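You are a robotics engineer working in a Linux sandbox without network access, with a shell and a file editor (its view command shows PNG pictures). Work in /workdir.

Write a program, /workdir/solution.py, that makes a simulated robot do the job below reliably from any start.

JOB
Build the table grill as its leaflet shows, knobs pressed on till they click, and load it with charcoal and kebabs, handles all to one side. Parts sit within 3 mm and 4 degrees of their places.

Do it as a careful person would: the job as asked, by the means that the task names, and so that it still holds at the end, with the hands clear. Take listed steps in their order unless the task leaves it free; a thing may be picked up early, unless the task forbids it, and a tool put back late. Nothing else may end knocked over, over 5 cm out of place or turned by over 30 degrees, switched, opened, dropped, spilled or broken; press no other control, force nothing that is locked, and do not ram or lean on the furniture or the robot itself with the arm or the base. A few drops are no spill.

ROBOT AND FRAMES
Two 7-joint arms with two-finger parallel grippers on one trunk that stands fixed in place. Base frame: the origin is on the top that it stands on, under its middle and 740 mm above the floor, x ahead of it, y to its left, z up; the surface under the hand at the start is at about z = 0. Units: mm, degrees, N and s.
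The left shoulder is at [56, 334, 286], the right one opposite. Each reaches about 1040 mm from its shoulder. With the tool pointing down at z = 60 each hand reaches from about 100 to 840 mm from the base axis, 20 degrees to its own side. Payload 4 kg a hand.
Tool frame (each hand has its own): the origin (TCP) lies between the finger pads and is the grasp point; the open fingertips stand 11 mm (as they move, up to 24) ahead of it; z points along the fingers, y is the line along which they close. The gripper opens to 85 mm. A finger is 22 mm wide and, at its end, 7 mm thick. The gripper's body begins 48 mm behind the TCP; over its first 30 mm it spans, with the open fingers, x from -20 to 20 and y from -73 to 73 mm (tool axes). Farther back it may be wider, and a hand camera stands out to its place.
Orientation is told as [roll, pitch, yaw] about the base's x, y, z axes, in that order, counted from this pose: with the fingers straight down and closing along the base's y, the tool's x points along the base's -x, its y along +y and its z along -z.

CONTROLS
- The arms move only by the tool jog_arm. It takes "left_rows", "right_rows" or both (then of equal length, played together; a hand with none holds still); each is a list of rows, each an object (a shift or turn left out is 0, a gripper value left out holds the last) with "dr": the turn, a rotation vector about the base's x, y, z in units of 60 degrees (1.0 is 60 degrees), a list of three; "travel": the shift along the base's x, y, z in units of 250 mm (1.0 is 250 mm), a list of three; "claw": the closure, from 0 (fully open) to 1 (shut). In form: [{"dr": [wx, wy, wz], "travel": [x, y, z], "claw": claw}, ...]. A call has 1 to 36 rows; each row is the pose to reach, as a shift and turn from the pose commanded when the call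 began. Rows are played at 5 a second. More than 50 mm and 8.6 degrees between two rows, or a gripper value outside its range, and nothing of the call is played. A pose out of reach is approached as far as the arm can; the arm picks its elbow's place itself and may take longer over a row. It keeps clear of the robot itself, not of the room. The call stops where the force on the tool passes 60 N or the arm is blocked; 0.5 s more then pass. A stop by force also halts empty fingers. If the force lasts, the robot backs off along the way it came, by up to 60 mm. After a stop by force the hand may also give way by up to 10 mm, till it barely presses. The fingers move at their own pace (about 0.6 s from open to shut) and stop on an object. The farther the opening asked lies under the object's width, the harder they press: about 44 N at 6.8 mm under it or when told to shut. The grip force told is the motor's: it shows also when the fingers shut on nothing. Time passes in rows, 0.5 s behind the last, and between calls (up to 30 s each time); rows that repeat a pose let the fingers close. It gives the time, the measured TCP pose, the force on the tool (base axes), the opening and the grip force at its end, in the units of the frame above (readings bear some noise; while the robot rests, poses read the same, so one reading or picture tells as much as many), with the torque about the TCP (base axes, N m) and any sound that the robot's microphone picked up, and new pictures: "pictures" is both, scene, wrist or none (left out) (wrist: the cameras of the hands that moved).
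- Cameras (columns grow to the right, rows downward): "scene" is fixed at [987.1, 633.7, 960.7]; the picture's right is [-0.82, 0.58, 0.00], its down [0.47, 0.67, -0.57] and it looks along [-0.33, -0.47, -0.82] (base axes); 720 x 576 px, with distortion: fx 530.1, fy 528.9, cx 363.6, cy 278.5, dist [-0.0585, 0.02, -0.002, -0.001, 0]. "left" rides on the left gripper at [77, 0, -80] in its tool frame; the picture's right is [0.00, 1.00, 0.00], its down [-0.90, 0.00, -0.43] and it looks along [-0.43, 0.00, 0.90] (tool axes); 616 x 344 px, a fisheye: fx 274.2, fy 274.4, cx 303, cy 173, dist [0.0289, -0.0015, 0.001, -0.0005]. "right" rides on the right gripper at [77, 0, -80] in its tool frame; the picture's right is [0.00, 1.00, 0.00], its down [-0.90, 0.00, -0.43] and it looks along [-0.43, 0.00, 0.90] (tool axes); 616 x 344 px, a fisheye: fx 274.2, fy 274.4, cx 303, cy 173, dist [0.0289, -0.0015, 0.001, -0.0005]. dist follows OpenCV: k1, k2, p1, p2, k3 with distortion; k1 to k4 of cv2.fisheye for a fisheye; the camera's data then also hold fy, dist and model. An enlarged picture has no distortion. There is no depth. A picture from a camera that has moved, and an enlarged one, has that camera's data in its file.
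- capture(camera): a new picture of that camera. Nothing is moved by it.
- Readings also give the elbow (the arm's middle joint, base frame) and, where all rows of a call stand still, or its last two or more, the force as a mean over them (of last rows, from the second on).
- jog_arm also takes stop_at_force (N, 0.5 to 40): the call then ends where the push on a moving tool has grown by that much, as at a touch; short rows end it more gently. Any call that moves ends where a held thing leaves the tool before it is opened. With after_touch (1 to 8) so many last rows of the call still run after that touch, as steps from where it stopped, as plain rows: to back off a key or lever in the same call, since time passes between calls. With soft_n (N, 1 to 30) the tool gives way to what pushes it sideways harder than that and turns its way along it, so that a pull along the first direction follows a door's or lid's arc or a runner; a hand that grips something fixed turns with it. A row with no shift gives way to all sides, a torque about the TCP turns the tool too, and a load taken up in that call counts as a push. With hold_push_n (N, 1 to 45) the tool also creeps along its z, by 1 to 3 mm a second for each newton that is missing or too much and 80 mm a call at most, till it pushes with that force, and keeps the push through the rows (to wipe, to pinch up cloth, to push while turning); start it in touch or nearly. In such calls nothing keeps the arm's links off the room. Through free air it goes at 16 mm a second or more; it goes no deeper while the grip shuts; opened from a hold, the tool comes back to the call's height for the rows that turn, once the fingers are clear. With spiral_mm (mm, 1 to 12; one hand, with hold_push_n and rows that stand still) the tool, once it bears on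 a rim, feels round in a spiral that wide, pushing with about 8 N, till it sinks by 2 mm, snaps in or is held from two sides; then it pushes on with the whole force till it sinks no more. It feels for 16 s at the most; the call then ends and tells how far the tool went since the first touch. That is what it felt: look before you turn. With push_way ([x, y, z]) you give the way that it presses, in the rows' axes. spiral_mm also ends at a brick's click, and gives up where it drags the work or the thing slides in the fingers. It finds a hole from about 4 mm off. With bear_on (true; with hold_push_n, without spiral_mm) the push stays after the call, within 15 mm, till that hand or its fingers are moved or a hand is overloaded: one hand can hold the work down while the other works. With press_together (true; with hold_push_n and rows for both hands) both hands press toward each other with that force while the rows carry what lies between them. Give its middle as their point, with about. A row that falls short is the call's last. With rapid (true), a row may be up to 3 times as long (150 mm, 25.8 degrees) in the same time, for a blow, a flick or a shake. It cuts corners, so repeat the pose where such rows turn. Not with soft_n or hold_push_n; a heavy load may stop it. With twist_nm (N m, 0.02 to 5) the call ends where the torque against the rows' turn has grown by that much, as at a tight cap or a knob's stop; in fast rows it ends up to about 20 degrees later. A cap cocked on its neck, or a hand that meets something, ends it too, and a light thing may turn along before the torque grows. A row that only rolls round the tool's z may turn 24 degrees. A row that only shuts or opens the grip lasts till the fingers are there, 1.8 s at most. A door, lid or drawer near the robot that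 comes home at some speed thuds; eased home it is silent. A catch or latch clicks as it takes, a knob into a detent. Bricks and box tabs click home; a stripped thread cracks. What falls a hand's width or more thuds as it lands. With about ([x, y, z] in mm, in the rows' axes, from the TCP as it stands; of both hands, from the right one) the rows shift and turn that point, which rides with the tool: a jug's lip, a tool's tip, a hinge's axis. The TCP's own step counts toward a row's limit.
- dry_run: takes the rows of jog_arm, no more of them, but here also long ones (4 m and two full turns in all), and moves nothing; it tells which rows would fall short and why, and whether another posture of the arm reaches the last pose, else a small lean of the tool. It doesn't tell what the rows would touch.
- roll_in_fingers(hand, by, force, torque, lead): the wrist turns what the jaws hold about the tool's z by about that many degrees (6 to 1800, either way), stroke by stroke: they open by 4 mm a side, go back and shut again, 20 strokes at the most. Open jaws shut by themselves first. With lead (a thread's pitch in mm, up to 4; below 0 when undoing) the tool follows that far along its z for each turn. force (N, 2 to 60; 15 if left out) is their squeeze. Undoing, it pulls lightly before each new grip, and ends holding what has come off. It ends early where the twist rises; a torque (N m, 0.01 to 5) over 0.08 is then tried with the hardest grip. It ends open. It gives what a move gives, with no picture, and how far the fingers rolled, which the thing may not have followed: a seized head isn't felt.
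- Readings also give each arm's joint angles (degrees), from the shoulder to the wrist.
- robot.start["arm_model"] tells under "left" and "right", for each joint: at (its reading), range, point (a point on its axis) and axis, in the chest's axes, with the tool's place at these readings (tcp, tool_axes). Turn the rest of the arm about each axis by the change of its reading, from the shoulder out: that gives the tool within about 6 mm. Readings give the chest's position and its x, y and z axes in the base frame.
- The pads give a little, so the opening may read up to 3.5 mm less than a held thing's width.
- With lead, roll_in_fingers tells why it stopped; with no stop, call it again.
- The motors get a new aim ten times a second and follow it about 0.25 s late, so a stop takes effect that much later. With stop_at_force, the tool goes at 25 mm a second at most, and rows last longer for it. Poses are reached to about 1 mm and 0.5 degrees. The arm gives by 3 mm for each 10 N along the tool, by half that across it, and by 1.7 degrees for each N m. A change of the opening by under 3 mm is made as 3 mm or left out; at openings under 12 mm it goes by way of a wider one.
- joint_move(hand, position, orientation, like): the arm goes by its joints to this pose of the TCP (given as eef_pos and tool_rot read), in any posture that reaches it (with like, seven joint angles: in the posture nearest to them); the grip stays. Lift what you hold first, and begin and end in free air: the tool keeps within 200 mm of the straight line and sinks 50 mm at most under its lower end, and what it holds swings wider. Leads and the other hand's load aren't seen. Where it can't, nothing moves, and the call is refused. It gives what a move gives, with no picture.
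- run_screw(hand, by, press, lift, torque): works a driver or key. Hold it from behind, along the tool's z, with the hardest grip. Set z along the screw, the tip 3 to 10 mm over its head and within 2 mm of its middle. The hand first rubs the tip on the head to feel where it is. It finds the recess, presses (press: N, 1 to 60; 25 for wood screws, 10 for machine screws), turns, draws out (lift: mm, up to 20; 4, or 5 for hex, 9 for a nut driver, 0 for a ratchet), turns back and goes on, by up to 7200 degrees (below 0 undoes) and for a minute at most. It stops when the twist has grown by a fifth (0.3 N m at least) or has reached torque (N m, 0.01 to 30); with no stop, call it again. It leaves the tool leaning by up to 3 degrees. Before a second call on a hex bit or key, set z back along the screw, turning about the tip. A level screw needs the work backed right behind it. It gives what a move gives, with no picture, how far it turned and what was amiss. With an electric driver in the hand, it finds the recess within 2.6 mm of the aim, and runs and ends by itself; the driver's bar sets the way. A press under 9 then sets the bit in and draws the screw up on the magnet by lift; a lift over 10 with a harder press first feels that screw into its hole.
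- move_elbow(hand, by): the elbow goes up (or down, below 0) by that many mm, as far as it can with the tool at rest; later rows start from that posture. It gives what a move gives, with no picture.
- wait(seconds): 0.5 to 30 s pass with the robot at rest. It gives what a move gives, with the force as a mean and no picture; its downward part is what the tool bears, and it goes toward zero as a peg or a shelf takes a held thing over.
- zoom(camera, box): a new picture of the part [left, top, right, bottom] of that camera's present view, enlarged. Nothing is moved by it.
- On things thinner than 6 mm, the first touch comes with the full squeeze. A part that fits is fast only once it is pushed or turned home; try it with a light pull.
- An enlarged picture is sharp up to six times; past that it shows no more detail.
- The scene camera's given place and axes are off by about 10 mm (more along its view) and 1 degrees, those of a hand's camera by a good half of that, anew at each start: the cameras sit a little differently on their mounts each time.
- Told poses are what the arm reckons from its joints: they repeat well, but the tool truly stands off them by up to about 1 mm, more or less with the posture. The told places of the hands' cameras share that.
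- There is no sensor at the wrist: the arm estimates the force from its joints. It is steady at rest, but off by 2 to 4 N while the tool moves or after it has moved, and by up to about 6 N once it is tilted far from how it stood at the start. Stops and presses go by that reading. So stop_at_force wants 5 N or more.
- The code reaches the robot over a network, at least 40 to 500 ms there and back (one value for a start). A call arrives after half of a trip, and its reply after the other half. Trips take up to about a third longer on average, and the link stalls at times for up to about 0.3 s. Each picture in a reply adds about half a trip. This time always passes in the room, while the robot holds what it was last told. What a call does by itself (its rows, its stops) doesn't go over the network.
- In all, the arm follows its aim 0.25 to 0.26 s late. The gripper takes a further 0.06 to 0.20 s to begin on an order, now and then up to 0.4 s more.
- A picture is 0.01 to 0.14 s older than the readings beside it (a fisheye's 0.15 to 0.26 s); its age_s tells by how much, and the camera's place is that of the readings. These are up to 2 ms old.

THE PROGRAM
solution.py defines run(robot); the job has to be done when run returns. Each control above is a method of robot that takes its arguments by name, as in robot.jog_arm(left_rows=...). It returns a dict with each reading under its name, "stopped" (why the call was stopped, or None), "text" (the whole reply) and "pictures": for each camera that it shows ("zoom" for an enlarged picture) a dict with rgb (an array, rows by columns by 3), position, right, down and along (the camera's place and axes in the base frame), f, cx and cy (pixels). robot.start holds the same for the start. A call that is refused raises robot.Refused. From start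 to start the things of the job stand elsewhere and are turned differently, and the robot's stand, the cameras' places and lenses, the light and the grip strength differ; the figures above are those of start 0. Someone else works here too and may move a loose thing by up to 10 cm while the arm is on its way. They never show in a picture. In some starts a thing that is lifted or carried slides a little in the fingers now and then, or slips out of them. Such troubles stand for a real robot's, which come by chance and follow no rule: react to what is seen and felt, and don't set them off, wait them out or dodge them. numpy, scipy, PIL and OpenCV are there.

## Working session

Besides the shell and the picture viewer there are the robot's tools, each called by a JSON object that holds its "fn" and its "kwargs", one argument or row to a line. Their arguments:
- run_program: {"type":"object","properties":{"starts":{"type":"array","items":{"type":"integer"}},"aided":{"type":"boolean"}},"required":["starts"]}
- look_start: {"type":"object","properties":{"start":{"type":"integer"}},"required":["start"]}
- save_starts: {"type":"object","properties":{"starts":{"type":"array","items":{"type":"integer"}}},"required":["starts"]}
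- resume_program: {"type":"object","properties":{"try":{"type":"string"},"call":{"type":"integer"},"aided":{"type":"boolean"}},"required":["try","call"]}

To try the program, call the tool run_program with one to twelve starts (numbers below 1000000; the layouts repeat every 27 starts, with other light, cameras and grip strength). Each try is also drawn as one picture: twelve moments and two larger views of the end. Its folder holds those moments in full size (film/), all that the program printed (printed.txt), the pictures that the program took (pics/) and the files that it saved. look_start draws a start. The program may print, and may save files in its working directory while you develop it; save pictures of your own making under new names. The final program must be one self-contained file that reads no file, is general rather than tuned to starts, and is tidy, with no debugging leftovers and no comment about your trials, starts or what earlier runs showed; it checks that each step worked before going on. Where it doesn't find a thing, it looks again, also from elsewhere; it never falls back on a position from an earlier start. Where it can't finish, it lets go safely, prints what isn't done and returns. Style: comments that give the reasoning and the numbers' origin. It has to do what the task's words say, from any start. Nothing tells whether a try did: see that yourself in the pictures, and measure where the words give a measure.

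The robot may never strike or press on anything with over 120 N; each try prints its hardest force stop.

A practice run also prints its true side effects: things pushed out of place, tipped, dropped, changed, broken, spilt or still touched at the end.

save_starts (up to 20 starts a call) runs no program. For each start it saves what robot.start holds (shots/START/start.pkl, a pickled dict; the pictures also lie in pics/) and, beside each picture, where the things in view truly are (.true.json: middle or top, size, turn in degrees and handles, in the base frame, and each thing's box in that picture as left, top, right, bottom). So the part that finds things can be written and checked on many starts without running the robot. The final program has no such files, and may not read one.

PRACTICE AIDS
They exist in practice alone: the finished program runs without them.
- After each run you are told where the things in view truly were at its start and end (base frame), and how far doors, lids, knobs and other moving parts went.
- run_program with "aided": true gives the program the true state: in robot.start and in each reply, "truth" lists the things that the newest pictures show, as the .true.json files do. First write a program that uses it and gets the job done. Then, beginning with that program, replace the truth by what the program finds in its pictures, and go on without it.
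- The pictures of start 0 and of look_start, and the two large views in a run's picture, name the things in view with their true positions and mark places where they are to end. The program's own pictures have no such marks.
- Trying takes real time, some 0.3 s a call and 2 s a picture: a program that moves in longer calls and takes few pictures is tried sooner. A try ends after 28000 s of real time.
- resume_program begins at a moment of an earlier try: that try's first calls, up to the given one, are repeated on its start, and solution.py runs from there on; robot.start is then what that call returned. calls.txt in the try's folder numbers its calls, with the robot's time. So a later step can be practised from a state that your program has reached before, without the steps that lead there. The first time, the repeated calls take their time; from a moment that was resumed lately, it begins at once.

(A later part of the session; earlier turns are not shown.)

```bash
cd /workdir && cat src/a_geometry.py src/b_vision.py
```

```text
import copy
import functools
import itertools

import cv2
import numpy as np
from scipy.spatial import ConvexHull
from scipy.spatial.transform import Rotation

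# ----------------------------------------------------------------------------
# Poses are 4 x 4 matrices; lengths are in mm and angles in degrees.
# ----------------------------------------------------------------------------
UP = np.array([0.0, 0.0, 1.0])


def pose(x=0.0, y=0.0, z=0.0, yaw=0.0):
    c, s = np.cos(np.radians(yaw)), np.sin(np.radians(yaw))
    return np.array([[c, -s, 0, x], [s, c, 0, y], [0, 0, 1, z], [0, 0, 0, 1.0]])


def from_axes(axes, origin=(0, 0, 0)):
    T = np.eye(4)
    T[:3, :3], T[:3, 3] = axes, origin
    return T


def twist(v):
    """The pose of a shift v[:3] and a rotation vector v[3:]."""
    return from_axes(cv2.Rodrigues(np.radians(np.array(v[3:6], float)))[0], v[:3])


def turn(x=0.0, y=0.0, z=0.0):
    return twist([0, 0, 0, x, y, z])


inverse = np.linalg.inv  # a mere transpose would let rounding errors grow with each update


def apply(T, points):
    return np.asarray(points, float) @ T[:3, :3].T + T[:3, 3]


def shifted(T, by):
    return pose(*by) @ T


def rotation_vector(R):
    return Rotation.from_matrix(R[:3, :3]).as_rotvec(degrees=True)


def yaw_of(T):
    return np.degrees(np.arctan2(T[1, 0], T[0, 0]))


def tilt_of(T):
    return np.degrees(np.arccos(np.clip(abs(T[2, 2]), 0, 1)))


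def wrap(angle, period=360.0):
    return (angle + period / 2) % period - period / 2


def unit(v):
    return v / np.maximum(np.linalg.norm(v, axis=-1, keepdims=True), 1e-9)


def difference(A, B):
    """The twist, in A's own axes, that leads from pose A to pose B."""
    D = inverse(A) @ B
    return np.r_[D[:3, 3], rotation_vector(D)]


def apart(A, B):
    """Distance and angle between two poses."""
    return np.linalg.norm(A[:3, 3] - B[:3, 3]), np.linalg.norm(rotation_vector(A @ inverse(B)))


# ----------------------------------------------------------------------------
# Shapes are unions of convex solids, each given by its corner points.
# ----------------------------------------------------------------------------
def box(xs, ys, zs):
    return np.array(list(itertools.product(xs, ys, zs)), float)


def lathe(profile, centre=(0, 0), sides=24):
    """A solid of revolution about z, from (radius, z) pairs."""
    a = np.linspace(0, 2 * np.pi, sides, endpoint=False)
    return np.array([(centre[0] + r * np.cos(t), centre[1] + r * np.sin(t), z)
                     for r, z in profile for t in a])


def bounding_box(corners):
    return box(*zip(corners.min(0), corners.max(0)))


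class Solids:
    """Convex solids for line-of-sight and clearance tests. Each is a stack of
    half-spaces, with a ball round it that spares most points the full test."""

    def __init__(self, parts=()):
        self.parts = list(parts)

    @staticmethod
    def of(solids):
        parts = []
        for corners in solids:
            middle = (corners.min(0) + corners.max(0)) / 2
            planes = np.unique(ConvexHull(corners).equations.round(6), axis=0)
            parts.append((planes, middle, np.linalg.norm(corners - middle, axis=1).max()))
        return Solids(parts)

    def at(self, T):
        back = inverse(T)
        return Solids((planes @ back, apply(T, middle), radius) for planes, middle, radius in self.parts)

    def grown(self, by):
        return Solids((planes - [0, 0, 0, by], middle, radius + 2 * by) for planes, middle, radius in self.parts)

    def __add__(self, other):
        return Solids(self.parts + other.parts)

    def hide(self, points, eye):
        """Which points have a solid between them and the eye."""
        hidden = np.zeros(len(points), bool)
        lengths, rays = np.linalg.norm(eye - points, axis=1), unit(eye - points)
        for planes, middle, radius in self.parts:
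            away = eye - middle
            near = np.flatnonzero((rays @ away) ** 2 > away @ away - radius ** 2)
            if len(near):
                height = points[near] @ planes[:, :3].T + planes[:, 3] + 0.02
                slope = rays[near] @ planes[:, :3].T
                t = -height / np.where(np.abs(slope) < 1e-9, 1e-9, slope)
                enter = np.where(slope < -1e-9, t, -np.inf).max(1)
                leave = np.where(slope >= -1e-9, t, np.inf).min(1)
                # A ray begins 0.3 mm off its point, so that a face doesn't hide its own edge.
                hidden[near] |= np.maximum(enter, 0.3) < np.minimum(leave, lengths[near])
        return hidden

    def distance(self, points, most=60.0):
        """A lower bound of each point's distance from the solids; negative inside."""
        best = np.full(len(points), most)
        low, high = points.min(0), points.max(0)
        for planes, middle, radius in self.parts:
            if np.linalg.norm(middle - np.clip(middle, low, high)) < radius + most:
                best = np.minimum(best, (planes[:, :3] @ points.T + planes[:, 3:]).max(0))
        return best


class Shape(Solids):
    """Solids with sample points along their edges, as a camera would see them."""

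    def __init__(self, solids, step=4.0, keep=None):
        super().__init__(Solids.of(solids).parts)
        self.corners = np.vstack(solids)
        boxes = [bounding_box(s) if len(s) > 8 else s for s in solids]  # for quick tests of clearance
        self.bulk, self.bulk_corners = Solids.of(boxes), np.vstack(boxes)
        rows = []
        for i, corners in enumerate(solids):
            edges = np.array(list(self._edge_samples(ConvexHull(corners), step)))
            others = Solids(self.parts[:i] + self.parts[i + 1:])
            rows.append(edges[others.distance(edges[:, 0]) > 0.05])  # seams don't show
        rows = np.vstack(rows)
        if keep is not None:
            rows = rows[keep(rows[:, 0], rows[:, 1])]
        self.points, self.tangents, self.face_a, self.face_b = rows.transpose(1, 0, 2)
        # Facets of a round surface meet at under 20 degrees and show only in outline.
        self.creased = np.sum(self.face_a * self.face_b, 1) < np.cos(np.radians(20))

    @staticmethod
    def _edge_samples(hull, step):
        for a, neighbours in enumerate(hull.neighbors):
            for k, b in enumerate(neighbours):
                na, nb = hull.equations[a, :3], hull.equations[b, :3]
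                if a < b and na @ nb < 0.9999:
                    p, q = hull.points[np.delete(hull.simplices[a], k)]
                    n = max(1, int(np.linalg.norm(q - p) / step))
                    for t in (np.arange(n) + 0.5) / n:
                        yield p + t * (q - p), unit(q - p), na, nb

    def above(self, height):
        """The same shape with only its edges above a height."""
        top, rows = copy.copy(self), self.points[:, 2] > height
        for name in ("points", "tangents", "face_a", "face_b", "creased"):
            setattr(top, name, getattr(self, name)[rows])
        return top

    def edges_from(self, eye):
        """Indices of the edge samples in view of the eye, and which of them are outline."""
        rays = eye - self.points
        a, b = np.sum(rays * self.face_a, 1) > 0, np.sum(rays * self.face_b, 1) > 0
        seen = np.flatnonzero((a != b) | (a & b & self.creased))
        seen = seen[~self.hide(self.points[seen], eye)]
        return seen, (a != b)[seen]


# ----------------------------------------------------------------------------
# Pictures, and the fit of a shape's edges to them.
# ----------------------------------------------------------------------------
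class Picture:
    """A picture, the camera that took it, and the robot's solids at that moment.

    A camera's frame has x to the right, y down and z along the view."""

    def __init__(self, data, camera, robot=Solids()):
        self.smooth = cv2.GaussianBlur(np.asarray(data["rgb"], np.float32), (0, 0), 0.8)
        self.size = np.array(self.smooth.shape[1::-1])
        self.focal = np.array([data["f"], data.get("fy", data["f"])])
        self.centre = np.array([data["cx"], data["cy"]])
        self.model, self.dist = data.get("model"), data.get("dist")
        self.told = from_axes(np.c_[data["right"], data["down"], data["along"]], data["position"])
        self.camera, self.robot = camera, robot

    @property
    def pose(self):
        return self.told @ self.camera.correction

    def pixels(self, local):
        """Pixels of points given in the camera's frame (OpenCV's lens models)."""
        xy = local[..., :2] / np.maximum(local[..., 2:], 1e-3)
        r2 = np.maximum(np.sum(xy * xy, -1, keepdims=True), 1e-12)
        k = self.dist
        if self.model == "fisheye":
            t = np.arctan(np.sqrt(r2))
            xy = xy * t * np.polyval([*k[::-1], 1], t * t) / np.sqrt(r2)
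        elif self.model == "radial":
            r2 = np.minimum(r2, 4)
            xy = (xy * np.polyval([k[4], k[1], k[0], 1], r2) + r2 * [k[3], k[2]]
                  + 2 * xy * (xy @ [k[3], k[2]])[..., None])
        return self.centre + self.focal * xy

    def project(self, points):
        return self.pixels(apply(inverse(self.pose), points))

    def holds(self, pixels, margin=0):
        return np.all((pixels >= margin) & (pixels <= self.size - 1 - margin), -1)

    def sample(self, pixels, image=None):
        pixels = pixels.astype(np.float32)
        return cv2.remap(self.smooth if image is None else image, pixels[..., 0], pixels[..., 1],
                         cv2.INTER_LINEAR, borderMode=cv2.BORDER_REPLICATE)

    def edge_strength(self, pixels, normals, reach):
        """Colour change across each edge sample, from -reach to reach pixels.

        It is taken relative to the brightness there, so that it is alike in dim
        and bright light and on black parts."""
        across = np.arange(-reach - 1, reach + 2)[None, :, None] * normals[:, None]
        along = normals[:, None, ::-1] * [1, -1]
        strip = sum(self.sample(pixels[:, None] + across + s * along) for s in (-2, 0, 2)) / 3
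        change = np.sqrt(np.mean((strip[:, 2:] - strip[:, :-2]) ** 2, -1))
        return change / (np.maximum(strip[:, 2:], strip[:, :-2]).mean(-1) + 40)


class Sight:
    """One shape in one picture. place(x) is its pose in the camera's frame for the
    unknowns x; screens are solids in that frame which may hide it."""

    FAINT, CLEAR = 0.03, 0.14  # edge strengths: the picture's grain, and a sure edge

    def __init__(self, picture, shape, place, screens=Solids()):
        self.picture, self.shape, self.place, self.screens = picture, shape, place, screens

    def measure(self, x, sigma, most_reach):
        """Look across the edges as placed by x, as far as the spread sigma of x asks for."""
        picture, T = self.picture, self.place(x)
        seen, outline = self.shape.edges_from(inverse(T)[:3, 3])
        points = self.shape.points[seen]
        local = apply(T, points)
        pixels = picture.pixels(local)
        ahead = picture.pixels(apply(T, points + self.shape.tangents[seen])) - pixels
        # An edge seen end-on has no direction in the picture.
        foreshortening = np.linalg.norm(ahead, axis=1) * np.abs(local[:, 2]) / picture.focal[0]
        ok = picture.holds(pixels, 4) & (local[:, 2] > 20) & (foreshortening > 0.15)
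        ok &= ~self.screens.hide(local, np.zeros(3))
        self.index, self.outline, self.pixels = seen[ok], outline[ok], pixels[ok]
        if not ok.any():
            return False
        points, self.normals = points[ok], unit(ahead[ok])[:, ::-1] * [1, -1]
        # The shapes are good to about 0.5 mm, and an edge is found to about a pixel.
        self.tolerance = np.hypot(1.3, 0.5 * picture.focal[0] / local[ok, 2:])
        self.slopes = np.zeros((len(points), len(x)))
        for k in np.flatnonzero(sigma):
            moved = self.place(x + 0.01 * np.eye(len(x))[k])
            if not np.array_equal(moved, T):
                step = picture.pixels(apply(moved, points)) - self.pixels
                self.slopes[:, k] = np.sum(step * self.normals, 1) / 0.01
        self.spread = np.percentile(np.linalg.norm(self.slopes * sigma, axis=1), 80)
        self.reach = int(np.clip(2.5 * self.spread, 5, most_reach))
        s = picture.edge_strength(self.pixels, self.normals, self.reach + 1)
        left, mid, right = s[:, :-2], s[:, 1:-1], s[:, 2:]
        # Peaks of the strength, placed between pixels by a parabola. A faint peak
        # beside a strong one is mostly the ringing of the camera's sharpening.
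        beside = cv2.dilate(s, np.ones((1, 9), np.uint8))[:, 1:-1]
        peak = (mid >= left) & (mid > right) & (mid > 0.25 * beside)
        self.peaks = peak * np.clip((mid - self.FAINT) / (self.CLEAR - self.FAINT), 0, 1) ** 0.5
        self.offsets = np.arange(-self.reach, self.reach + 1) + np.clip(
            0.5 * (right - left) / np.maximum(2 * mid - left - right, 1e-6), -0.5, 0.5)
        return True

    def score(self, steps, width):
        """How many samples would lie on a peak, for each of many steps of the unknowns."""
        o = np.arange(-self.reach, self.reach + 1)
        near = np.exp(-0.5 * ((o[:, None] - o[None]) / width) ** 2).astype(np.float32)
        table = np.minimum(self.peaks.astype(np.float32) @ near, 1)
        table = np.pad(table - table.mean(1, keepdims=True), ((0, 0), (1, 1)))
        column = np.clip(np.rint(steps @ self.slopes.T) + self.reach + 1, 0, table.shape[1] - 1)
        return table[np.arange(len(table)), column.astype(int)].sum(1)

    def match(self, step, width):
        """Each sample's offset to the peaks near it after a step, and the weight of that."""
        miss = self.offsets - (self.slopes @ step)[:, None]
        near = self.peaks * np.exp(-0.5 * (miss / width) ** 2)
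        total = near.sum(1)
        return (near * miss).sum(1) / (total + 1e-9), np.minimum(total, 1)


class Unknowns:
    """Pose corrections that are fitted together. Each is a twist with a prior spread."""

    def __init__(self):
        self.sigma = []

    def add(self, shift, angle):
        part = slice(len(self.sigma), len(self.sigma) + 6)
        self.sigma += [*np.broadcast_to(shift, 3), *np.broadcast_to(angle, 3)]
        return lambda x: twist(x[part])


class Fit:
    """The unknowns x, each with a prior spread sigma about 0, that lay the sights' edges
    on the pictures. A random search over the prior comes first, so that a parallel edge
    near by doesn't trap the least squares that follow."""

    def __init__(self, sights, sigma, tries=1500, most_reach=60):
        self.sigma = sigma = np.array(sigma, float)
        self.x, self.support, self.count = np.zeros(len(sigma)), 0.0, 0
        self.covariance = np.diag(sigma ** 2)
        rng = np.random.default_rng(0)
        self.sights = [s for s in sights if s.measure(self.x, sigma, most_reach)]
        if not self.sights:
            return
        widths = [np.clip(s.spread / 5, 1.5, 8) for s in self.sights]
        steps = rng.normal(size=(tries, len(sigma))) * sigma * rng.uniform(0.2, 1.2, (tries, 1))
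        steps[0] = 0
        scores = sum(s.score(steps, w) for s, w in zip(self.sights, widths))
        results = [self._settle(steps[k], widths) for k in np.argsort(-scores)[:6]]
        self.x = max(results, key=lambda r: r[1])[0]
        for width in (2.0, 1.2):
            self.sights = [s for s in sights if s.measure(self.x, sigma, 6)]
            if not self.sights:
                return
            step, _, self.covariance = self._settle(0 * self.x, [width] * len(self.sights))
            self.x = self.x + step
        for sight in self.sights:
            sight.hits = sight.match(step, sight.tolerance)[1] > 0.25
        self.count = sum(s.outline.sum() for s in self.sights)
        self.support = self.support_of(self.sights)

    def support_of(self, sights):
        """The share of these sights' outline samples that lie on an edge."""
        hits = [s.hits[s.outline] for s in sights if s in self.sights]
        return sum(h.sum() for h in hits) / max(sum(map(len, hits)), 1)

    def support_across(self):
        """The same for the edges that run across a shape. They alone tell where it is lengthwise."""
        hits = [s.hits[np.abs(s.shape.tangents[s.index, 0]) < 0.5] for s in self.sights]
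        return (sum(h.sum() for h in hits) + 3) / (sum(map(len, hits)) + 3)  # a few prove nothing

    def _settle(self, step, widths):
        free = self.sigma > 0
        prior = np.diag(self.sigma[free] ** -2.0)
        step = step.copy()
        for shrink in (1.5, 1, 1, 0.7, 0.5, 0.35, 0.25, 0.25):
            H, g, score = prior.copy(), -prior @ (self.x + step)[free], 0.0
            for sight, width in zip(self.sights, widths):
                width = max(1.0, width * shrink)
                miss, weight = sight.match(step, width)
                J = sight.slopes[:, free]
                # Neighbouring samples err alike, so each counts as good to 2 widths only.
                H += J.T @ (J * weight[:, None]) / (2 * width) ** 2
                g += J.T @ (weight * miss) / (2 * width) ** 2
                score += weight.sum()
            step[free] += np.linalg.solve(H, g)
        covariance = np.zeros((len(step), len(step)))
        covariance[np.ix_(free, free)] = np.linalg.inv(H)
        return step, score, covariance


class Camera:
    """One of the robot's cameras, with the correction of its told pose."""

    def __init__(self, robot, name):
        self.robot, self.name, self.correction = robot, name, np.eye(4)
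        self.lens = Picture(robot.start["pictures"][name], self)

    def take(self, told, points=None):
        """The whole view, or an enlargement of the points if they are in it."""
        if points is not None:
            local = apply(inverse(told @ self.correction), points)
            pixels = self.lens.pixels(local)
            low = np.clip(pixels.min(0) - 8, 0, self.lens.size)
            high = np.clip(pixels.max(0) + 8, 0, self.lens.size)
            if (high - low).min() > 8:
                reply = self.robot.zoom(camera=self.name, box=[*map(float, low), *map(float, high)])
                return Picture(reply["pictures"]["zoom"], self)
        return Picture(self.robot.capture(camera=self.name)["pictures"][self.name], self)
```

```bash
cd /workdir && cat src/c_models.py src/d_hand.py
```

```text
# ----------------------------------------------------------------------------
# The parts, as measured in enlarged pictures. A part's frame has its origin
# under its middle, x along its length and z up.
# ----------------------------------------------------------------------------
def four_ways(*solids):
    return [s * [sx, sy, 1] for s in solids for sx in (-1, 1) for sy in (-1, 1)]


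def rim(half_length, half_width, thick, zs):
    long = box((-half_length, half_length), (half_width - thick, half_width), zs)
    short = box((half_length - thick, half_length), (-half_width, half_width), zs)
    return [long, long * [1, -1, 1], short, short * [-1, 1, 1]]


def rounded_box(xs, ys, zs, bevel):
    spans = np.array([xs, ys, zs], float)
    return np.vstack([box(*(spans + np.outer(np.arange(3) != k, [bevel, -bevel]))) for k in range(3)])


def prism(outline, axis, ends):
    """An outline in the plane across an axis, drawn out along that axis."""
    return np.vstack([np.insert(np.array(outline, float), axis, e, 1) for e in ends])


PLATE_TOP, POST_TOP, PIN_TOP = 18.0, 109.0, 120.0
PIN_X, PIN_Y = 125.0, 65.0  # the walls' middle planes cross at the pins
WALL_HEIGHT, NOTCH_DEPTH, NOTCHES = 90.0, 12.0, (-75.0, -25.0, 25.0, 75.0)


def frame_shape():
    parts = [box((119, 132), (59, 72), (PLATE_TOP, POST_TOP)),
             lathe([(3, POST_TOP), (3, PIN_TOP - 1), (2, PIN_TOP)], (PIN_X, PIN_Y), 20)]
    for side in (-1, 1):
        # A slot is 4.3 mm wide, with a mouth of 8.5 mm, between cheeks 8 mm long.
        cheek = np.array([(6, PLATE_TOP), (2.15, PLATE_TOP), (2.15, POST_TOP - 2),
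                          (4.25, POST_TOP), (6, POST_TOP)]) * [side, 1]
        parts += [prism(cheek + [PIN_Y, 0], 0, (111, 119)), prism(cheek + [PIN_X, 0], 1, (51, 59))]
    rails = [box((-80.5, 80.5), (50.4, 53.4), (PLATE_TOP, 21)),
             box((114.2, 117.2), (-30.3, 30.3), (PLATE_TOP, 21))]
    plate = box((-137, 137), (-77, 77), (16, PLATE_TOP))
    return Shape([plate, *rails, *(r * [-1, -1, 1] for r in rails), *four_ways(*parts)])


def off_corners(points, _):
    """The corners of pan and grate are round, unlike the boxes that stand for them."""
    return (np.abs(points[:, 0]) < 105) | (np.abs(points[:, 1]) < 41)


def wall_shape(length, notches):
    """A plate 3 mm thick; a notch is 16 mm wide at its top and 6 mm at its foot."""
    half, low = length / 2, WALL_HEIGHT - NOTCH_DEPTH if notches else WALL_HEIGHT
    outlines = [[(-half, 0), (half, 0), (half, low), (-half, low)]]
    if notches:
        lefts = [(-half, -half)] + [(n + 3, n + 8) for n in notches]
        rights = [(n - 3, n - 8) for n in notches] + [(half, half)]
        outlines += [[(a, low), (b, WALL_HEIGHT), (d, WALL_HEIGHT), (c, low)]
                     for (a, b), (c, d) in zip(lefts, rights)]
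    return Shape([prism(o, 1, (-1.5, 1.5)) for o in outlines], 1.5,
                 lambda p, t: (np.abs(t[:, 1]) > 0.5) | (np.round(p @ [1, 0, 1] / 1.5) % 2 == 0))


def kebab_shape():
    """The handle is at +x; the meat is centred on the origin, the skewer 12 mm up."""
    profile = [(4, -49.5), (9.8, -44), (12.2, -37.5), (12.2, 37.5), (9.8, 44), (4, 49.5)]
    shape = Shape([rounded_box((79, 126.5), (-7, 7), (6, 18), 1.2),
                   box((-87.5, 79), (-1.5, 1.5), (11.2, 12.8)),
                   lathe(profile)[:, [2, 0, 1]] + [0, 0, 12]], 3.0)
    shape.creased[:] = False  # all is rounded or thin, so only outlines show
    return shape


HEXAGON = [(16.5 * np.cos(a), 14.3 + 16.5 * np.sin(a)) for a in np.radians(range(0, 360, 60))]
SHAPES = {
    "frame": frame_shape(),
    "pan": Shape(rim(112, 48, 1.6, (0, 20)) + [box((-112, 112), (-48, 48), (0, 1.6))], keep=off_corners),
    "grate": Shape(rim(112, 48, 3, (6, 26)) + [box((-112, 112), (-48, 48), (6, 10.5))], keep=off_corners),
    "long wall": wall_shape(235, NOTCHES),
    "short wall": wall_shape(116, ()),
    "knob": Shape([lathe([(12.5, 0), (12.5, 16.15), (10.65, 18)], sides=32)]),
    "briquette": Shape([prism(HEXAGON, 0, (-27, 27))], 2.0),
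    "kebab": kebab_shape(),
    "rack": Shape([box((-85, 85), (-83, 83), (0, 10)), box((-60, 60), (-72, 72), (10, 24))], 20.0),
    "tray": Shape(rim(115, 115, 5, (0, 10)) + [box((-115, 115), (-115, 115), (0, 3))], 20.0),
    # An A3 sheet leans at 60 degrees on a wedge. Its origin is the middle of its foot.
    "leaflet": Shape([prism([(0, 0), (-148.5, 257), (-148.5, 0)], 1, (-210, 210))], 8.0,
                     lambda p, t: p @ [257, 0, 148.5] > -100),
}

# ----------------------------------------------------------------------------
# The gripper, in the tool's frame.
# ----------------------------------------------------------------------------
DOWN = np.diag([-1.0, 1.0, -1.0, 1.0])  # the tool at roll, pitch and yaw 0
FULL_GAP, PAD_THICK, PAD_HALF = 85.0, 6.6, 11.0
# The hand camera as drawn: at [77, 0, -80], leaning 25.5 degrees toward the fingers.
MOUNT = pose(77, 0, -80) @ turn(y=-25.5) @ turn(z=90)


def tips_ahead(gap):
    """How far the fingertips stand ahead of the TCP; they swing out as they close."""
    return np.interp(gap, (0, 17, 34, 47, 59, 72, 85), (24.2, 24.2, 23.5, 21.9, 19.6, 16.1, 11.4))


def pads(gap):
    tip, r = tips_ahead(gap), 4.9
    arc = [(PAD_HALF - r + r * np.cos(a), tip - r + r * np.sin(a)) for a in np.radians(range(0, 91, 15))]
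    outline = [(s * x, z) for x, z in arc + [(PAD_HALF, tip - 37.2)] for s in (-1, 1)]
    return [prism(outline, 1, (s * gap / 2, s * (gap / 2 + PAD_THICK))) for s in (-1, 1)]


@functools.lru_cache(maxsize=None)
def gripper(gap):
    """The gripper's envelope at a whole number of mm of opening, from side views of it."""
    tip, half = tips_ahead(gap), gap / 2
    knuckle_y = np.interp(gap, (0, 25, 58, 85), (61, 64, 69, 73))
    knuckle_z = np.interp(gap, (0, 25, 58, 85), (-61, -68, -76, -85))
    finger = [box((-8, 8), (half + PAD_THICK, half + 12), (tip - 38, tip - 6)),
              prism([(half + 2, tip - 37), (half + 18, tip - 37), (half + 31, tip - 46),
                     (knuckle_y, knuckle_z), (knuckle_y - 5, knuckle_z - 8), (42, -90), (8, -80)], 0, (-19.5, 19.5))]
    body = [box((-19, 19), (-42, 42), (-100, -48)), lathe([(40, -150), (40, -98)], sides=8),
            box((-55, -33), (-17, 17), (-119, -81)), box((35, 80), (-47, 47), (-165, -135))]
    return Shape(pads(gap) + finger + [f * [1, -1, 1] for f in finger] + body, 6.0)


# The hand camera's own housing can touch things, but never stands in its view.
CAMERA_HOUSING = Shape([box((62, 98), (-15, 15), (-115, -76))], 6.0)


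# ----------------------------------------------------------------------------
# An arm with its gripper.
# ----------------------------------------------------------------------------
def lean_and_yaw(T):
    """Split a tool's orientation into a turn about the vertical and a lean after it."""
    axis = np.cross(-UP, T[:3, 2])
    lean = unit(axis) * np.degrees(np.arctan2(np.linalg.norm(axis), -T[2, 2]))
    return lean, yaw_of(turn(*-lean) @ T @ DOWN)


def tool_at(point, yaw, lean=(0, 0, 0)):
    return shifted(turn(*lean) @ pose(yaw=yaw) @ DOWN, point)


def raised(T, by):
    return shifted(T, by * UP)


ROW_SHIFT, ROW_TURN = 47.0, 8.2  # a little under what one row may do
TOUCH = 9.0  # N: well over the force reading's drift, and too little to harm anything


def straight(start, end, step=ROW_SHIFT):
    """Poses along a straight line, with the shortest turn."""
    shift, spin = end[:3, 3] - start[:3, 3], rotation_vector(end @ inverse(start))
    count = int(1 + max(np.linalg.norm(shift) / step, np.linalg.norm(spin) / ROW_TURN))
    return [from_axes(turn(*spin * k)[:3, :3] @ start[:3, :3], start[:3, 3] + shift * k)
            for k in np.linspace(0, 1, count + 1)[1:]]


class Joints:
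    """The arm's seven joints. Between rows it takes the least joint motion that does the
    step, so where its elbow will go can be told in advance."""

    def __init__(self, model, chest):
        self.zero, self.points = np.radians(model["at"]), chest + model["point"]
        self.axes, self.range = unit(np.array(model["axis"])), np.array(model["range"], float)
        self.range[5, 0] = 0  # bent the other way, the wrist would have to flip over
        self.tool = from_axes(model["tool_axes"], chest + model["tcp"])

    def forward(self, angles):
        """The tool's pose, the Jacobian (in metres and radians) and the elbow."""
        T, points, axes = np.eye(4), [], []
        for point, axis, angle in zip(self.points, self.axes, angles - self.zero):
            points.append(apply(T, point))
            axes.append(T[:3, :3] @ axis)
            R = cv2.Rodrigues(axis * angle)[0]
            T = T @ from_axes(R, point - R @ point)
        T = T @ self.tool
        return T, np.c_[np.cross(axes, T[:3, 3] - points) / 1000, axes].T, points[3]

    def step(self, angles, goal):
        for _ in range(3):
            T, jacobian, _ = self.forward(angles)
            miss = np.r_[(goal - T)[:3, 3] / 1000, np.radians(rotation_vector(goal @ inverse(T)))]
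            angles = angles + jacobian.T @ np.linalg.solve(jacobian @ jacobian.T + 1e-5 * np.eye(6), miss)
        return angles

    def follow(self, angles, poses):
        """At each pose of a path, the elbow's place and the least play of a joint, in degrees."""
        for T in poses:
            angles = self.step(angles, T)
            yield self.forward(angles)[2], np.min((np.degrees(angles)[:, None] - self.range) * [1, -1])

    def swung(self, angles, by):
        """The angles with the elbow swung by that many mm to the left, and the tool at rest."""
        T, _, start = self.forward(angles)
        for _ in range(60):
            _, jacobian, elbow = self.forward(angles)
            if np.linalg.norm(elbow - start) >= abs(by):
                break
            idle = 0.05 * np.linalg.svd(jacobian)[2][-1]
            leftward = np.cross(UP, T[:3, 3] - self.points[1])
            angles = self.step(angles + idle * np.sign(by * (self.forward(angles + idle)[2] - elbow) @ leftward), T)
        return angles


class Hand:
    UPPER_ARM, FOREARM, WRIST_TO_TCP = 420.8, 314.3, 309.5  # from the arm model's joints
    SPAN = 718.0  # shoulder to wrist; the elbow is then still 25 degrees from straight
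    BEND = 108.0  # the wrist's joint ends at 117
    LINK_RADIUS = 52.0

    def __init__(self, robot, side):
        self.robot, self.side, self.camera = robot, side, Camera(robot, side)
        model, chest = robot.start["arm_model"][side], np.array(robot.start["chest position"])
        self.shoulder = chest + [*model["point"][0][:2], model["point"][1][2]]
        self.roll_sense = -np.sign(np.dot(model["axis"][6], np.array(model["tool_axes"])[:, 2]))
        self.joints, self.bias = Joints(model, chest), np.zeros(3)
        self.load, self.hold = None, np.eye(4)  # the part in the fingers, and its pose in the tool
        self.read(robot.start)
        self.refine(self.camera.lens)
        self.aim = self.pose  # the commanded pose, from which rows count

    def read(self, reply):
        def value(name):
            return np.array(reply[f"{self.side}_{name}"], float)

        axes = Rotation.from_euler("xyz", value("tool_rot"), degrees=True).as_matrix()
        self.pose = from_axes(axes, value("eef_pos") + self.bias) @ DOWN
        self.gap, self.force, self.elbow = float(value("finger_gap")), value("force"), value("elbow")
        self.squeeze, self.angles = float(value("grasp_force")), np.radians(value("joint angles"))
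        self.roll = 180 + self.roll_sense * value("joint angles")[6]
        if self.load:
            self.load.pose = self.pose @ self.hold

    def refine(self, picture):
        """The camera's told place has finer digits than the tool's, so it refines that."""
        exact = picture.told @ inverse(MOUNT)
        self.bias += exact[:3, 3] - self.pose[:3, 3]
        self.pose = exact

    # --- posture ---
    def wrist(self, T):
        return T[:3, 3] - self.WRIST_TO_TCP * T[:3, 2]

    def span(self, T):
        return np.linalg.norm(self.wrist(T) - self.shoulder)

    def bearing(self, point):
        return np.degrees(np.arctan2(*(point - self.shoulder)[1::-1]))

    def posture(self, T):
        """The elbow, the wrist's bend and its roll for a tool pose, with the elbow up.

        The roll runs from 0 to 360; the last joint's stops lie at its ends, where
        the hand's camera faces the shoulder."""
        wrist, span = self.wrist(T), self.span(T)
        line = unit(wrist - self.shoulder)
        along = min((self.UPPER_ARM ** 2 - self.FOREARM ** 2 + span ** 2) / (2 * span), self.UPPER_ARM)
        elbow = self.shoulder + along * line + np.sqrt(self.UPPER_ARM ** 2 - along ** 2) * unit(UP - line[2] * line)
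        back = unit(elbow - wrist) @ T[:3, :3]
        return elbow, np.degrees(np.arccos(np.clip(-back[2], -1, 1))), np.degrees(np.arctan2(back[1], back[0])) % 360

    def strain(self, T):
        """0 for an easy pose, 1 at the edge of the arm's range, more beyond it."""
        _, bend, roll = self.posture(T)
        return max(0.0, 1 + (self.span(T) - self.SPAN) / 50, 1 + (bend - self.BEND) / 15,
                   1 + (15 - bend) / 15, 1 + (abs(roll - 180) - 158) / 35)

    def links(self, T, elbow=None):
        """The axes of upper arm, forearm and wrist."""
        elbow = self.posture(T)[0] if elbow is None else elbow
        joints = [self.shoulder, elbow, self.wrist(T), apply(T, (0, 0, -190))]
        return list(zip(joints, joints[1:]))

    def solids(self, T=None):
        """The arm as it stands, or as it would with its tool at T."""
        T, elbow = (self.pose, self.elbow) if T is None else (T, None)
        ball = self.LINK_RADIUS * lathe([(0.5, -1), (1.1, 0), (0.5, 1)], sides=8)
        links = Solids.of(np.r_[a + ball, b + ball] for a, b in self.links(T, elbow))
        return links + gripper(round(self.gap)).at(T)

    def sweep(self, start, end):
        """Poses from start to end, turning the way round that keeps the last joint off
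        its stops, and drawn in toward the shoulder where the arm would be too short."""
        (lean_a, yaw_a), (lean_b, yaw_b) = lean_and_yaw(start), lean_and_yaw(end)
        roll_a, roll_b = self.posture(start)[2], self.posture(end)[2]
        if abs(roll_a - 180) > 160:  # this near the stops, only the joint tells which it is at
            roll_a = self.roll + wrap(roll_a - self.roll)
        about = roll_b - roll_a + self.bearing(self.wrist(end)) - self.bearing(self.wrist(start))
        yaw_b = yaw_a + about + wrap(yaw_b - yaw_a - about)
        count = int(1 + max(1.15 * apart(start, end)[0] / ROW_SHIFT,
                            np.hypot(yaw_b - yaw_a, np.linalg.norm(lean_b - lean_a)) / ROW_TURN))
        a, b = np.r_[start[:3, 3], yaw_a, lean_a], np.r_[end[:3, 3], yaw_b, lean_b]
        return [self.drawn_in(tool_at(v[:3], v[3], v[4:])) for v in np.linspace(a, b, count + 1)[1:]]

    def drawn_in(self, T):
        out = self.wrist(T) - self.shoulder
        excess = np.linalg.norm(out[:2]) - np.sqrt(max((self.SPAN + 4) ** 2 - out[2] ** 2, 0))
        return shifted(T, -max(excess, 0) * unit(out * [1, 1, 0]))

    # --- motion ---
    def play(self, poses, gap=None, **options):
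        """Go through the poses, with the fingers set to a gap. False if a call was stopped."""
        path = [self.aim]
        for T in poses:
            path += straight(path[-1], T)
        self.heard = ""
        for first in range(1, len(path), 36):
            part = path[first:first + 36]
            rows = [{"travel": ((T[:3, 3] - self.aim[:3, 3]) / 250).tolist(),
                     "dr": (rotation_vector(T @ inverse(self.aim)) / 60).tolist()} for T in part]
            if gap is not None:
                for row in rows:
                    row["claw"] = float(np.clip(1 - gap / FULL_GAP, 0, 1))
            reply = self.robot.jog_arm(**{self.side + "_rows": rows}, **options)
            self.read(reply)
            self.heard += str(reply.get("heard", ""))
            self.stopped = reply["stopped"] or ("out of reach" in reply["text"] and "out of reach")
            if self.stopped:
                self.aim = self.pose  # a stop leaves the command where the tool is
                return False
            self.aim = part[-1]
        return True

    def travel(self, poses, gap=None):
        """Go through free air. The tool lands within about 0.5 mm of the command, so a
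        part of what is left over is taken for a drift of the command's reckoning."""
        done = self.play([*poses, poses[-1]], gap)
        distance, angle = apart(self.pose, self.aim)
        share = 1.0 if distance > 2.5 or angle > 1.5 else 0.3
        self.aim = self.aim @ twist(share * difference(self.aim, self.pose))
        return done

    def set_gap(self, gap):
        self.play([self.aim] * 2, gap)

    def grips(self, width):
        """Whether the fingers press on something that wide; the pads give by up to 3.5 mm."""
        return self.squeeze > 3 and max(width - 5, 1.0) < self.gap < width + 2.5

    def feel_down(self, T):
        """Go slowly to a pose until something is met. The stop comes 0.25 s late, so the
        rows are short: the arm's give turns each mm beyond the touch into 3 N."""
        step = max(2.0, apart(self.aim, T)[0] / 33)
        return self.play([*straight(self.aim, T, step), T], stop_at_force=TOUCH)

    def elbow_fault(self, angles, poses):
        """How badly the elbow would stray on a path: far from its highest place, for which
        clearances are planned, or out past the right shoulder, where the room's wall is. With
        a joint at its stop, the arm would throw its elbow about in ways that can't be told."""
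        return max(max(np.linalg.norm(elbow - self.posture(T)[0]) - 130, 5 * (-335 - elbow[1]), 20 * (4 - play), 0)
                   for (elbow, play), T in zip(self.joints.follow(angles, poses), poses))

    def swing_elbow(self, poses):
        """Swing the elbow, with the tool at rest in free air, to where it suits a path best."""
        options = [self.joints.swung(self.angles, by) for by in (0, 40, -40, 80, -80, 120, -120, 170, -170)]
        best = min(options, key=lambda angles: self.elbow_fault(angles, poses[1:]))
        if best is not options[0]:
            self.take_posture(best)

    def unwind_shoulder(self):
        """The shoulder can hold the elbow in two ways. With its second joint tipped backward, the
        first has too little play; with the elbow high, changing over hardly moves the tool."""
        if self.angles[1] < 0 and abs(self.angles[0]) > np.pi / 2:
            self.raise_elbow()
            self.take_posture(wrap(self.angles * [1, -1, 1, 1, 1, 1, 1] + [np.pi, 0, np.pi, 0, 0, 0, 0], 2 * np.pi))

    def raise_elbow(self):
        self.read(self.robot.move_elbow(hand=self.side, by=100.0))

    def take_posture(self, angles):
        orientation = Rotation.from_matrix((self.pose @ DOWN)[:3, :3]).as_euler("xyz", degrees=True)
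        try:
            self.read(self.robot.joint_move(hand=self.side, position=(self.pose[:3, 3] - self.bias).tolist(),
                                            orientation=orientation.tolist(), like=np.degrees(angles).tolist()))
            self.aim = self.pose
        except self.robot.Refused:
            self.raise_elbow()
```

```bash
cd /workdir && cat src/e_calibrate.py src/f_search.py src/g_bench.py
```

```text
# ----------------------------------------------------------------------------
# Calibration. The cameras sit up to about 10 mm and 1 degree off their told
# places, and the walls have only 1 mm of play in their slots.
# ----------------------------------------------------------------------------
OPEN_PADS = Shape(pads(FULL_GAP), 1.5)


def seen_by(picture, shape, place, screens=Solids(), camera_error=lambda x: np.eye(4)):
    """The sight of a shape whose pose in the room is place(x)."""
    view = inverse(picture.pose)
    return Sight(picture, shape, lambda x: inverse(camera_error(x)) @ view @ place(x),
                 (picture.robot + screens).at(view))


def pad_sight(picture, camera_error):
    view = inverse(MOUNT @ picture.camera.correction)
    return Sight(picture, OPEN_PADS, lambda x: inverse(camera_error(x)) @ view)


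def align_with_pads(camera, pictures):
    """Find roughly where a hand's camera sits, by the open pads. They alone stay sharp in
    the mean of pictures from several places. Along its view it may be far off."""
    mean, found = copy.copy(pictures[0]), []
    mean.smooth = np.mean([p.smooth for p in pictures], 0)
    for along in range(-30, 31, 5):
        camera.correction, unknowns = pose(z=along), Unknowns()
        mount = unknowns.add((6, 6, 3), 0)
        fit = Fit([pad_sight(mean, mount)], unknowns.sigma)
        found.append((fit.support * fit.count, camera.correction @ mount(fit.x)))
    camera.correction = max(found, key=lambda f: f[0])[1]


def calibrate_hand(camera, of_pads, of_frame, frame):
    """Correct a hand camera's mount finely, and return the frame's pose as this hand sees it.

    The open pads tie the camera to the tool; the frame, which must come out the same
    from all sides, fixes its angles."""
    for spread in (1.0, 0.2):
        unknowns = Unknowns()
        mount = unknowns.add(2 * spread, 0.7 * spread)
        move = unknowns.add((7 * spread, 7 * spread, 0.5), (0, 0, 3 * spread))
        sights = [pad_sight(of_pads, mount)]
        for picture in of_frame:
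            # The arm's own reckoning is off by a few tenths, differently in each posture.
            slack = unknowns.add(0.3, 0.05)
            sights.append(seen_by(picture, SHAPES["frame"], lambda x, T=frame: T @ move(x),
                                  camera_error=lambda x, s=slack: mount(x) @ s(x)))
        fit = Fit(sights, unknowns.sigma, 3000)
        camera.correction, frame = camera.correction @ mount(fit.x), frame @ move(fit.x)
    return frame, fit


def calibrate_scene(camera, pictures, frame):
    """Correct the scene camera on the frame, in the whole view and then enlarged."""
    camera.correction = np.eye(4)
    for picture, spread in zip(pictures, (1.0, 0.15)):
        unknowns = Unknowns()
        # Turning about the frame, not the camera, keeps the frame still in the picture.
        error = unknowns.add(25 * spread, 0.8)
        fit = Fit([seen_by(picture, SHAPES["frame"], lambda x: frame @ error(x))], unknowns.sigma, 4000)
        camera.correction = inverse(picture.told) @ frame @ inverse(error(fit.x)) @ inverse(frame) @ picture.pose
    return fit


# ----------------------------------------------------------------------------
# Finding things. Pictures from several sides are laid onto a level plane; what
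# lies at that height falls together, and the rest smears out.
# ----------------------------------------------------------------------------
REACHED_AREA = np.array([(170.0, -480.0), (930.0, 640.0)])  # all that the arms reach ahead


def ramp(value, zero, one):
    return np.clip((value - zero) / (one - zero), 0, 1)


def tones(picture, colours):
    """How much colours look like each material. They are taken relative to the table's,
    the commonest bright colour, which cancels exposure and colour cast."""
    if not hasattr(picture, "white"):
        spots = box(*(np.arange(a, b, 20) for a, b in REACHED_AREA.T), (0,))
        seen = picture.sample(picture.project(spots[in_view(picture, spots)])[None])[0]
        picture.white = np.median(seen[seen.mean(1) >= np.percentile(seen.mean(1), 60)], 0)
    r, g, b = np.moveaxis(colours / picture.white, -1, 0)
    light = (r + g + b) / 3
    red, yellow = (r - g) / (light + 0.1), (g - b) / (light + 0.1)
    neutral = ramp(np.abs(red), 0.14, 0.07) * ramp(yellow, 0.16, 0.08)
    return {"black": ramp(light, 0.72, 0.52) * neutral,
            "coal": ramp(light, 0.55, 0.38) * neutral,
            "steel": np.maximum(ramp(light, 0.9, 0.7), ramp(yellow, -0.02, -0.07)) * ramp(light, 0.3, 0.45) * neutral,
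            "green": ramp(red, -0.06, -0.14) * ramp(yellow, 0.0, 0.06),
            "meat": ramp(red, 0.2, 0.33) * ramp(yellow, 0.45, 0.33),
            "brass": ramp(yellow, 0.22, 0.4)}


def in_view(picture, points, screens=Solids()):
    local = apply(inverse(picture.pose), points)
    # The fisheye's picture fades to black about 60 degrees off its axis.
    seen = picture.holds(picture.pixels(local), 2) & (unit(local)[:, 2] > np.cos(np.radians(58)))
    seen[seen] = ~(picture.robot + screens).hide(points[seen], picture.pose[:3, 3])
    return seen


class TopView:
    """The mean tones and edge directions of some pictures on the plane at a height."""

    STEP = 2.0

    def __init__(self, pictures, screens, area, height, tone):
        self.corner = area[0]
        xs, ys = (np.arange(a, b, self.STEP) for a, b in area.T)
        grid = np.stack(np.meshgrid(xs, ys, [height], indexing="ij"), -1)[:, :, 0]
        coarse = grid[1::3, 1::3]
        total, self.views = np.zeros(grid.shape, np.float32), np.zeros(grid.shape[:2], np.float32)
        for picture in pictures:
            seen = in_view(picture, coarse.reshape(-1, 3), screens).reshape(coarse.shape[:2])
            if seen.any():
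                seen = cv2.resize(seen.astype(np.float32), self.views.shape[::-1]) > 0.99
                colours = picture.sample(picture.project(grid))
                level = np.log(colours + 40)
                gx, gy = np.gradient(level, axis=(0, 1))
                # Edge directions are doubled, so that both sides of a line add up.
                doubled = np.mean((gx + 1j * gy) ** 2, -1)
                edge = doubled / (np.abs(doubled) + 0.04 ** 2)
                total += seen[..., None] * np.dstack([tones(picture, colours)[tone], edge.real, edge.imag])
                self.views += seen
        total /= np.maximum(self.views, 1)[..., None]
        self.tone, self.edges = total[..., 0].copy(), total[..., 1] + 1j * total[..., 2]

    def best_places(self, look, count):
        """The places, with yaw and score, where a look matches best."""
        best, yaws = np.zeros(self.views.shape, np.float32), np.zeros(self.views.shape)
        for yaw in look.yaws:
            score = look.score(self, yaw)
            yaws[score > best], best = yaw, np.maximum(best, score)
        peaks = np.argwhere((best == cv2.dilate(best, np.ones((9, 9), np.uint8))) & (best > 0.15))
        peaks = sorted(map(tuple, peaks), key=lambda p: -best[p])[:count]
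        return [(*(self.corner + self.STEP * np.array(p)), yaws[p], best[p]) for p in peaks]


class Look:
    """How a part looks from above: a rectangle of one tone at some height, with edges
    along all its sides, and with other tones in a margin round it."""

    def __init__(self, tone, height, length, width, margin=8.0):
        self.tone, self.height, self.margin = tone, height, margin
        self.half = np.array([length, width]) / 2
        # From one yaw to the next, the rectangle's ends move by 5 mm.
        self.yaws = np.linspace(0, 180, int(np.pi * length / 10), endpoint=False)

    def score(self, view, yaw):
        def mean(layer, where):
            return cv2.filter2D(layer, -1, np.float32(where / where.sum()), borderType=cv2.BORDER_CONSTANT)

        reach = int((np.linalg.norm(self.half) + self.margin) / view.STEP) + 3
        steps = np.arange(-reach, reach + 1) * view.STEP
        z = (steps[:, None] + 1j * steps) * np.exp(-1j * np.radians(yaw))
        past_end, past_side = np.abs(z.real) - self.half[0], np.abs(z.imag) - self.half[1]
        outside = np.maximum(past_end, past_side)
        tone = mean(view.tone, outside < 0)
        if self.margin:
            tone *= 1 - mean(view.tone, (outside > 3) & (outside < 3 + self.margin))
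        across = np.float32((view.edges * np.exp(-2j * np.radians(yaw))).real)
        border = np.abs(outside) < 3
        sides = [mean(-across, border & (past_side > past_end) & (s * z.imag > 0)) for s in (-1, 1)]
        if self.half[1] > 5:  # a wall is too thin to show its ends
            sides += [mean(across, border & (past_side <= past_end) & (s * z.real > 0)) for s in (-1, 1)]
        edges = np.prod(np.maximum(sides, 0.02), 0) ** (1 / len(sides))
        return np.sqrt(np.maximum(tone, 0) * edges)


LOOKS = {
    "frame": Look("black", PLATE_TOP, 274, 154),
    "pan": Look("steel", 19, 224, 96, margin=0),
    "grate": Look("black", 24, 224, 96),
    "long wall": Look("green", 94, 235, 4),
    "short wall": Look("green", 96, 116, 4),
    "kebab": Look("meat", 17, 96, 23),
    "briquette": Look("coal", 20, 54, 30),
    "knob": Look("brass", 14, 22, 22),
}


# ----------------------------------------------------------------------------
# What the robot knows of the table, and how it moves over it.
# ----------------------------------------------------------------------------
ROOM_WALL = Solids.of([box((-200, 1200), (-700, -425), (0, 1200))])  # along the table's right edge
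PARKED = {"left": tool_at((390, 440, 350), 90), "right": tool_at((390, -270, 350), -90)}
LEVEL = np.array([1.0, 1.0, 0.0])


class Trouble(Exception):
    """Something isn't as expected, and the table has to be looked over again."""


class Part:
    def __init__(self, kind, T):
        self.kind, self.shape, self.pose = kind, SHAPES[kind], T
        self.seat, self.place = None, None  # once it sits on the frame: its seat, and that turned as it is
        self.home, self.grip = None, None  # where and how it was last taken up

    def corners(self, T=None):
        return apply(self.pose if T is None else T, bounding_box(self.shape.corners))

    def overlaps(self, other):
        """Whether the middle of one lies in the other's box."""
        return any(Solids.of([a.corners()]).distance(b.corners().mean(0)[None])[0] < 8
                   for a, b in ((self, other), (other, self)))


class Room:
    """The obstacles for one hand."""

    def __init__(self, hand, parts, solids):
        self.hand = hand
        self.solids = sum((p.shape.bulk.at(p.pose) for p in parts), solids)
        self.corners = np.vstack([apply(p.pose, p.shape.bulk_corners) for p in parts] + [np.zeros((1, 3))])

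    def clearance(self, T, gap, load=None):
        """How far the gripper, its arm and a load (points in the tool's frame) stay from things."""
        body = gripper(round(gap))
        points = apply(T, np.r_[body.points, CAMERA_HOUSING.points])
        if points[np.r_[body.points[:, 2], CAMERA_HOUSING.points[:, 2]] < -20, 2].min() < 10:
            return -1.0  # only the fingers may come down to the table
        if load is not None:
            points = np.r_[points, apply(T, load)]
        axes = np.vstack([np.linspace(a, b, 8) for a, b in self.hand.links(T)[1:]])
        return min(self.solids.distance(points, 25).min(),
                   body.distance(apply(inverse(T), self.corners), 25).min(),
                   self.solids.distance(axes, 80).min() - Hand.LINK_RADIUS)


class Bench:
    def __init__(self, robot):
        self.hands = [Hand(robot, "left"), Hand(robot, "right")]
        self.scene = Camera(robot, "scene")
        self.scene.lens.robot = self.robot_solids()
        self.parts = []
        self.holders = {}  # the rack and the tray, which matter only as obstacles
        self.vacated = []  # spots of bare table

    def robot_solids(self):
        return self.hands[0].solids() + self.hands[1].solids()

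    def all(self, kind):
        return [p for p in self.parts if p.kind == kind]

    @property
    def frame(self):
        return self.all("frame")[0]

    def on_grill(self, part):
        middle = apply(inverse(self.frame.pose), part.corners().mean(0))
        return abs(middle[0]) < PIN_X + 10 and abs(middle[1]) < PIN_Y + 10

    def opening(self, grip, part):
        """How wide to open for a part; on the grill there is little room."""
        return grip.parting if self.on_grill(part) else grip.opening

    def move_frame(self, T):
        """What sits on the frame goes with it."""
        change = T @ inverse(self.frame.pose)
        for part in self.parts:
            if part.kind == "frame" or part.seat is not None:
                part.pose = change @ part.pose

    def screens(self, *but):
        return sum((p.shape.at(p.pose) for p in self.parts if p not in but), Solids())

    def other(self, hand):
        return self.hands[hand is self.hands[0]]

    def room(self, hand, *but, berth=55, wall=ROOM_WALL):
        """The elbows' places are known only roughly, so the other arm gets a wide berth."""
        other = self.other(hand)
        parts = [p for p in self.parts if p not in but and p is not hand.load]
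        return Room(hand, parts + list(self.holders.values()), other.solids(PARKED[other.side]).grown(berth) + wall)

    def picture(self, hand=None, points=None):
        """A picture by a hand's camera or the scene's, enlarged on the points if there are any."""
        if hand:
            picture = hand.camera.take(hand.pose @ MOUNT, points)
            hand.refine(picture)
        else:
            picture = self.scene.take(self.scene.lens.told, points)
        picture.robot = self.robot_solids()
        return picture

    def route(self, hand, end, gap):
        """Straight up, across no lower than the height that clears everything, and straight down."""
        room, start = self.room(hand, berth=15, wall=Solids()), hand.aim  # no height would clear the room's wall
        load = apply(hand.hold, hand.load.shape.points[::3]) if hand.load else None
        best = None
        for height in min(start[2, 3], end[2, 3]) + np.arange(0, 420, 20):
            over_start, over_end = (raised(T, max(height - T[2, 3], 0)) for T in (start, end))
            up, down = hand.drawn_in(over_start), hand.drawn_in(over_end)
            across = [up, *hand.sweep(up, down)]
            if best and max(hand.posture(T)[1] for T in across) > hand.BEND + 3:
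                break
            clearance = min(room.clearance(T, max(gap, hand.gap), load) for T in across)
            if best is None or clearance > best[0] + 1:
                rise = [hand.drawn_in(T) for T in straight(start, over_start)]
                sink = [hand.drawn_in(T) for T in straight(over_end, end)]
                # The arm follows late and so cuts corners, unless their poses are repeated.
                best = clearance, rise, [*across, down, *sink[:-1], end]
            if clearance > 18:
                break
        return best[1:]

    def go(self, hand, end, gap=None):
        """Take a hand to a pose through free air, after parking the other one."""
        self.park(self.other(hand))
        self.drive(hand, end, gap)

    def park(self, *hands):
        for hand in hands:
            if apart(hand.pose, PARKED[hand.side])[0] > 20:
                self.drive(hand, PARKED[hand.side], None)

    def drive(self, hand, end, gap):
        def travel(poses):
            if not hand.travel(poses, gap):
                raise Trouble(f"the {hand.side} arm was stopped: {hand.stopped}")

        rise, onward = self.route(hand, end, hand.gap if gap is None else gap)
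        if hand.elbow_fault(hand.angles, rise + onward) > 25:
            travel(rise)
            hand.swing_elbow(onward)
            rise = []
        travel(rise + onward)

    def view(self, hand, target, roll, distance):
        """Point a hand at a target from a distance, leaning it as far as its reach needs."""
        outward = unit((target - hand.shoulder) * LEVEL)
        for lean in range(0, 46, 5):
            T = tool_at(target, hand.bearing(target) + roll, np.cross(outward, UP) * lean) @ pose(z=-distance)
            if hand.span(T) < hand.SPAN - 20 and hand.posture(T)[1] < hand.BEND - 5:
                break
        self.go(hand, hand.drawn_in(T), None if hand.load else FULL_GAP)
```

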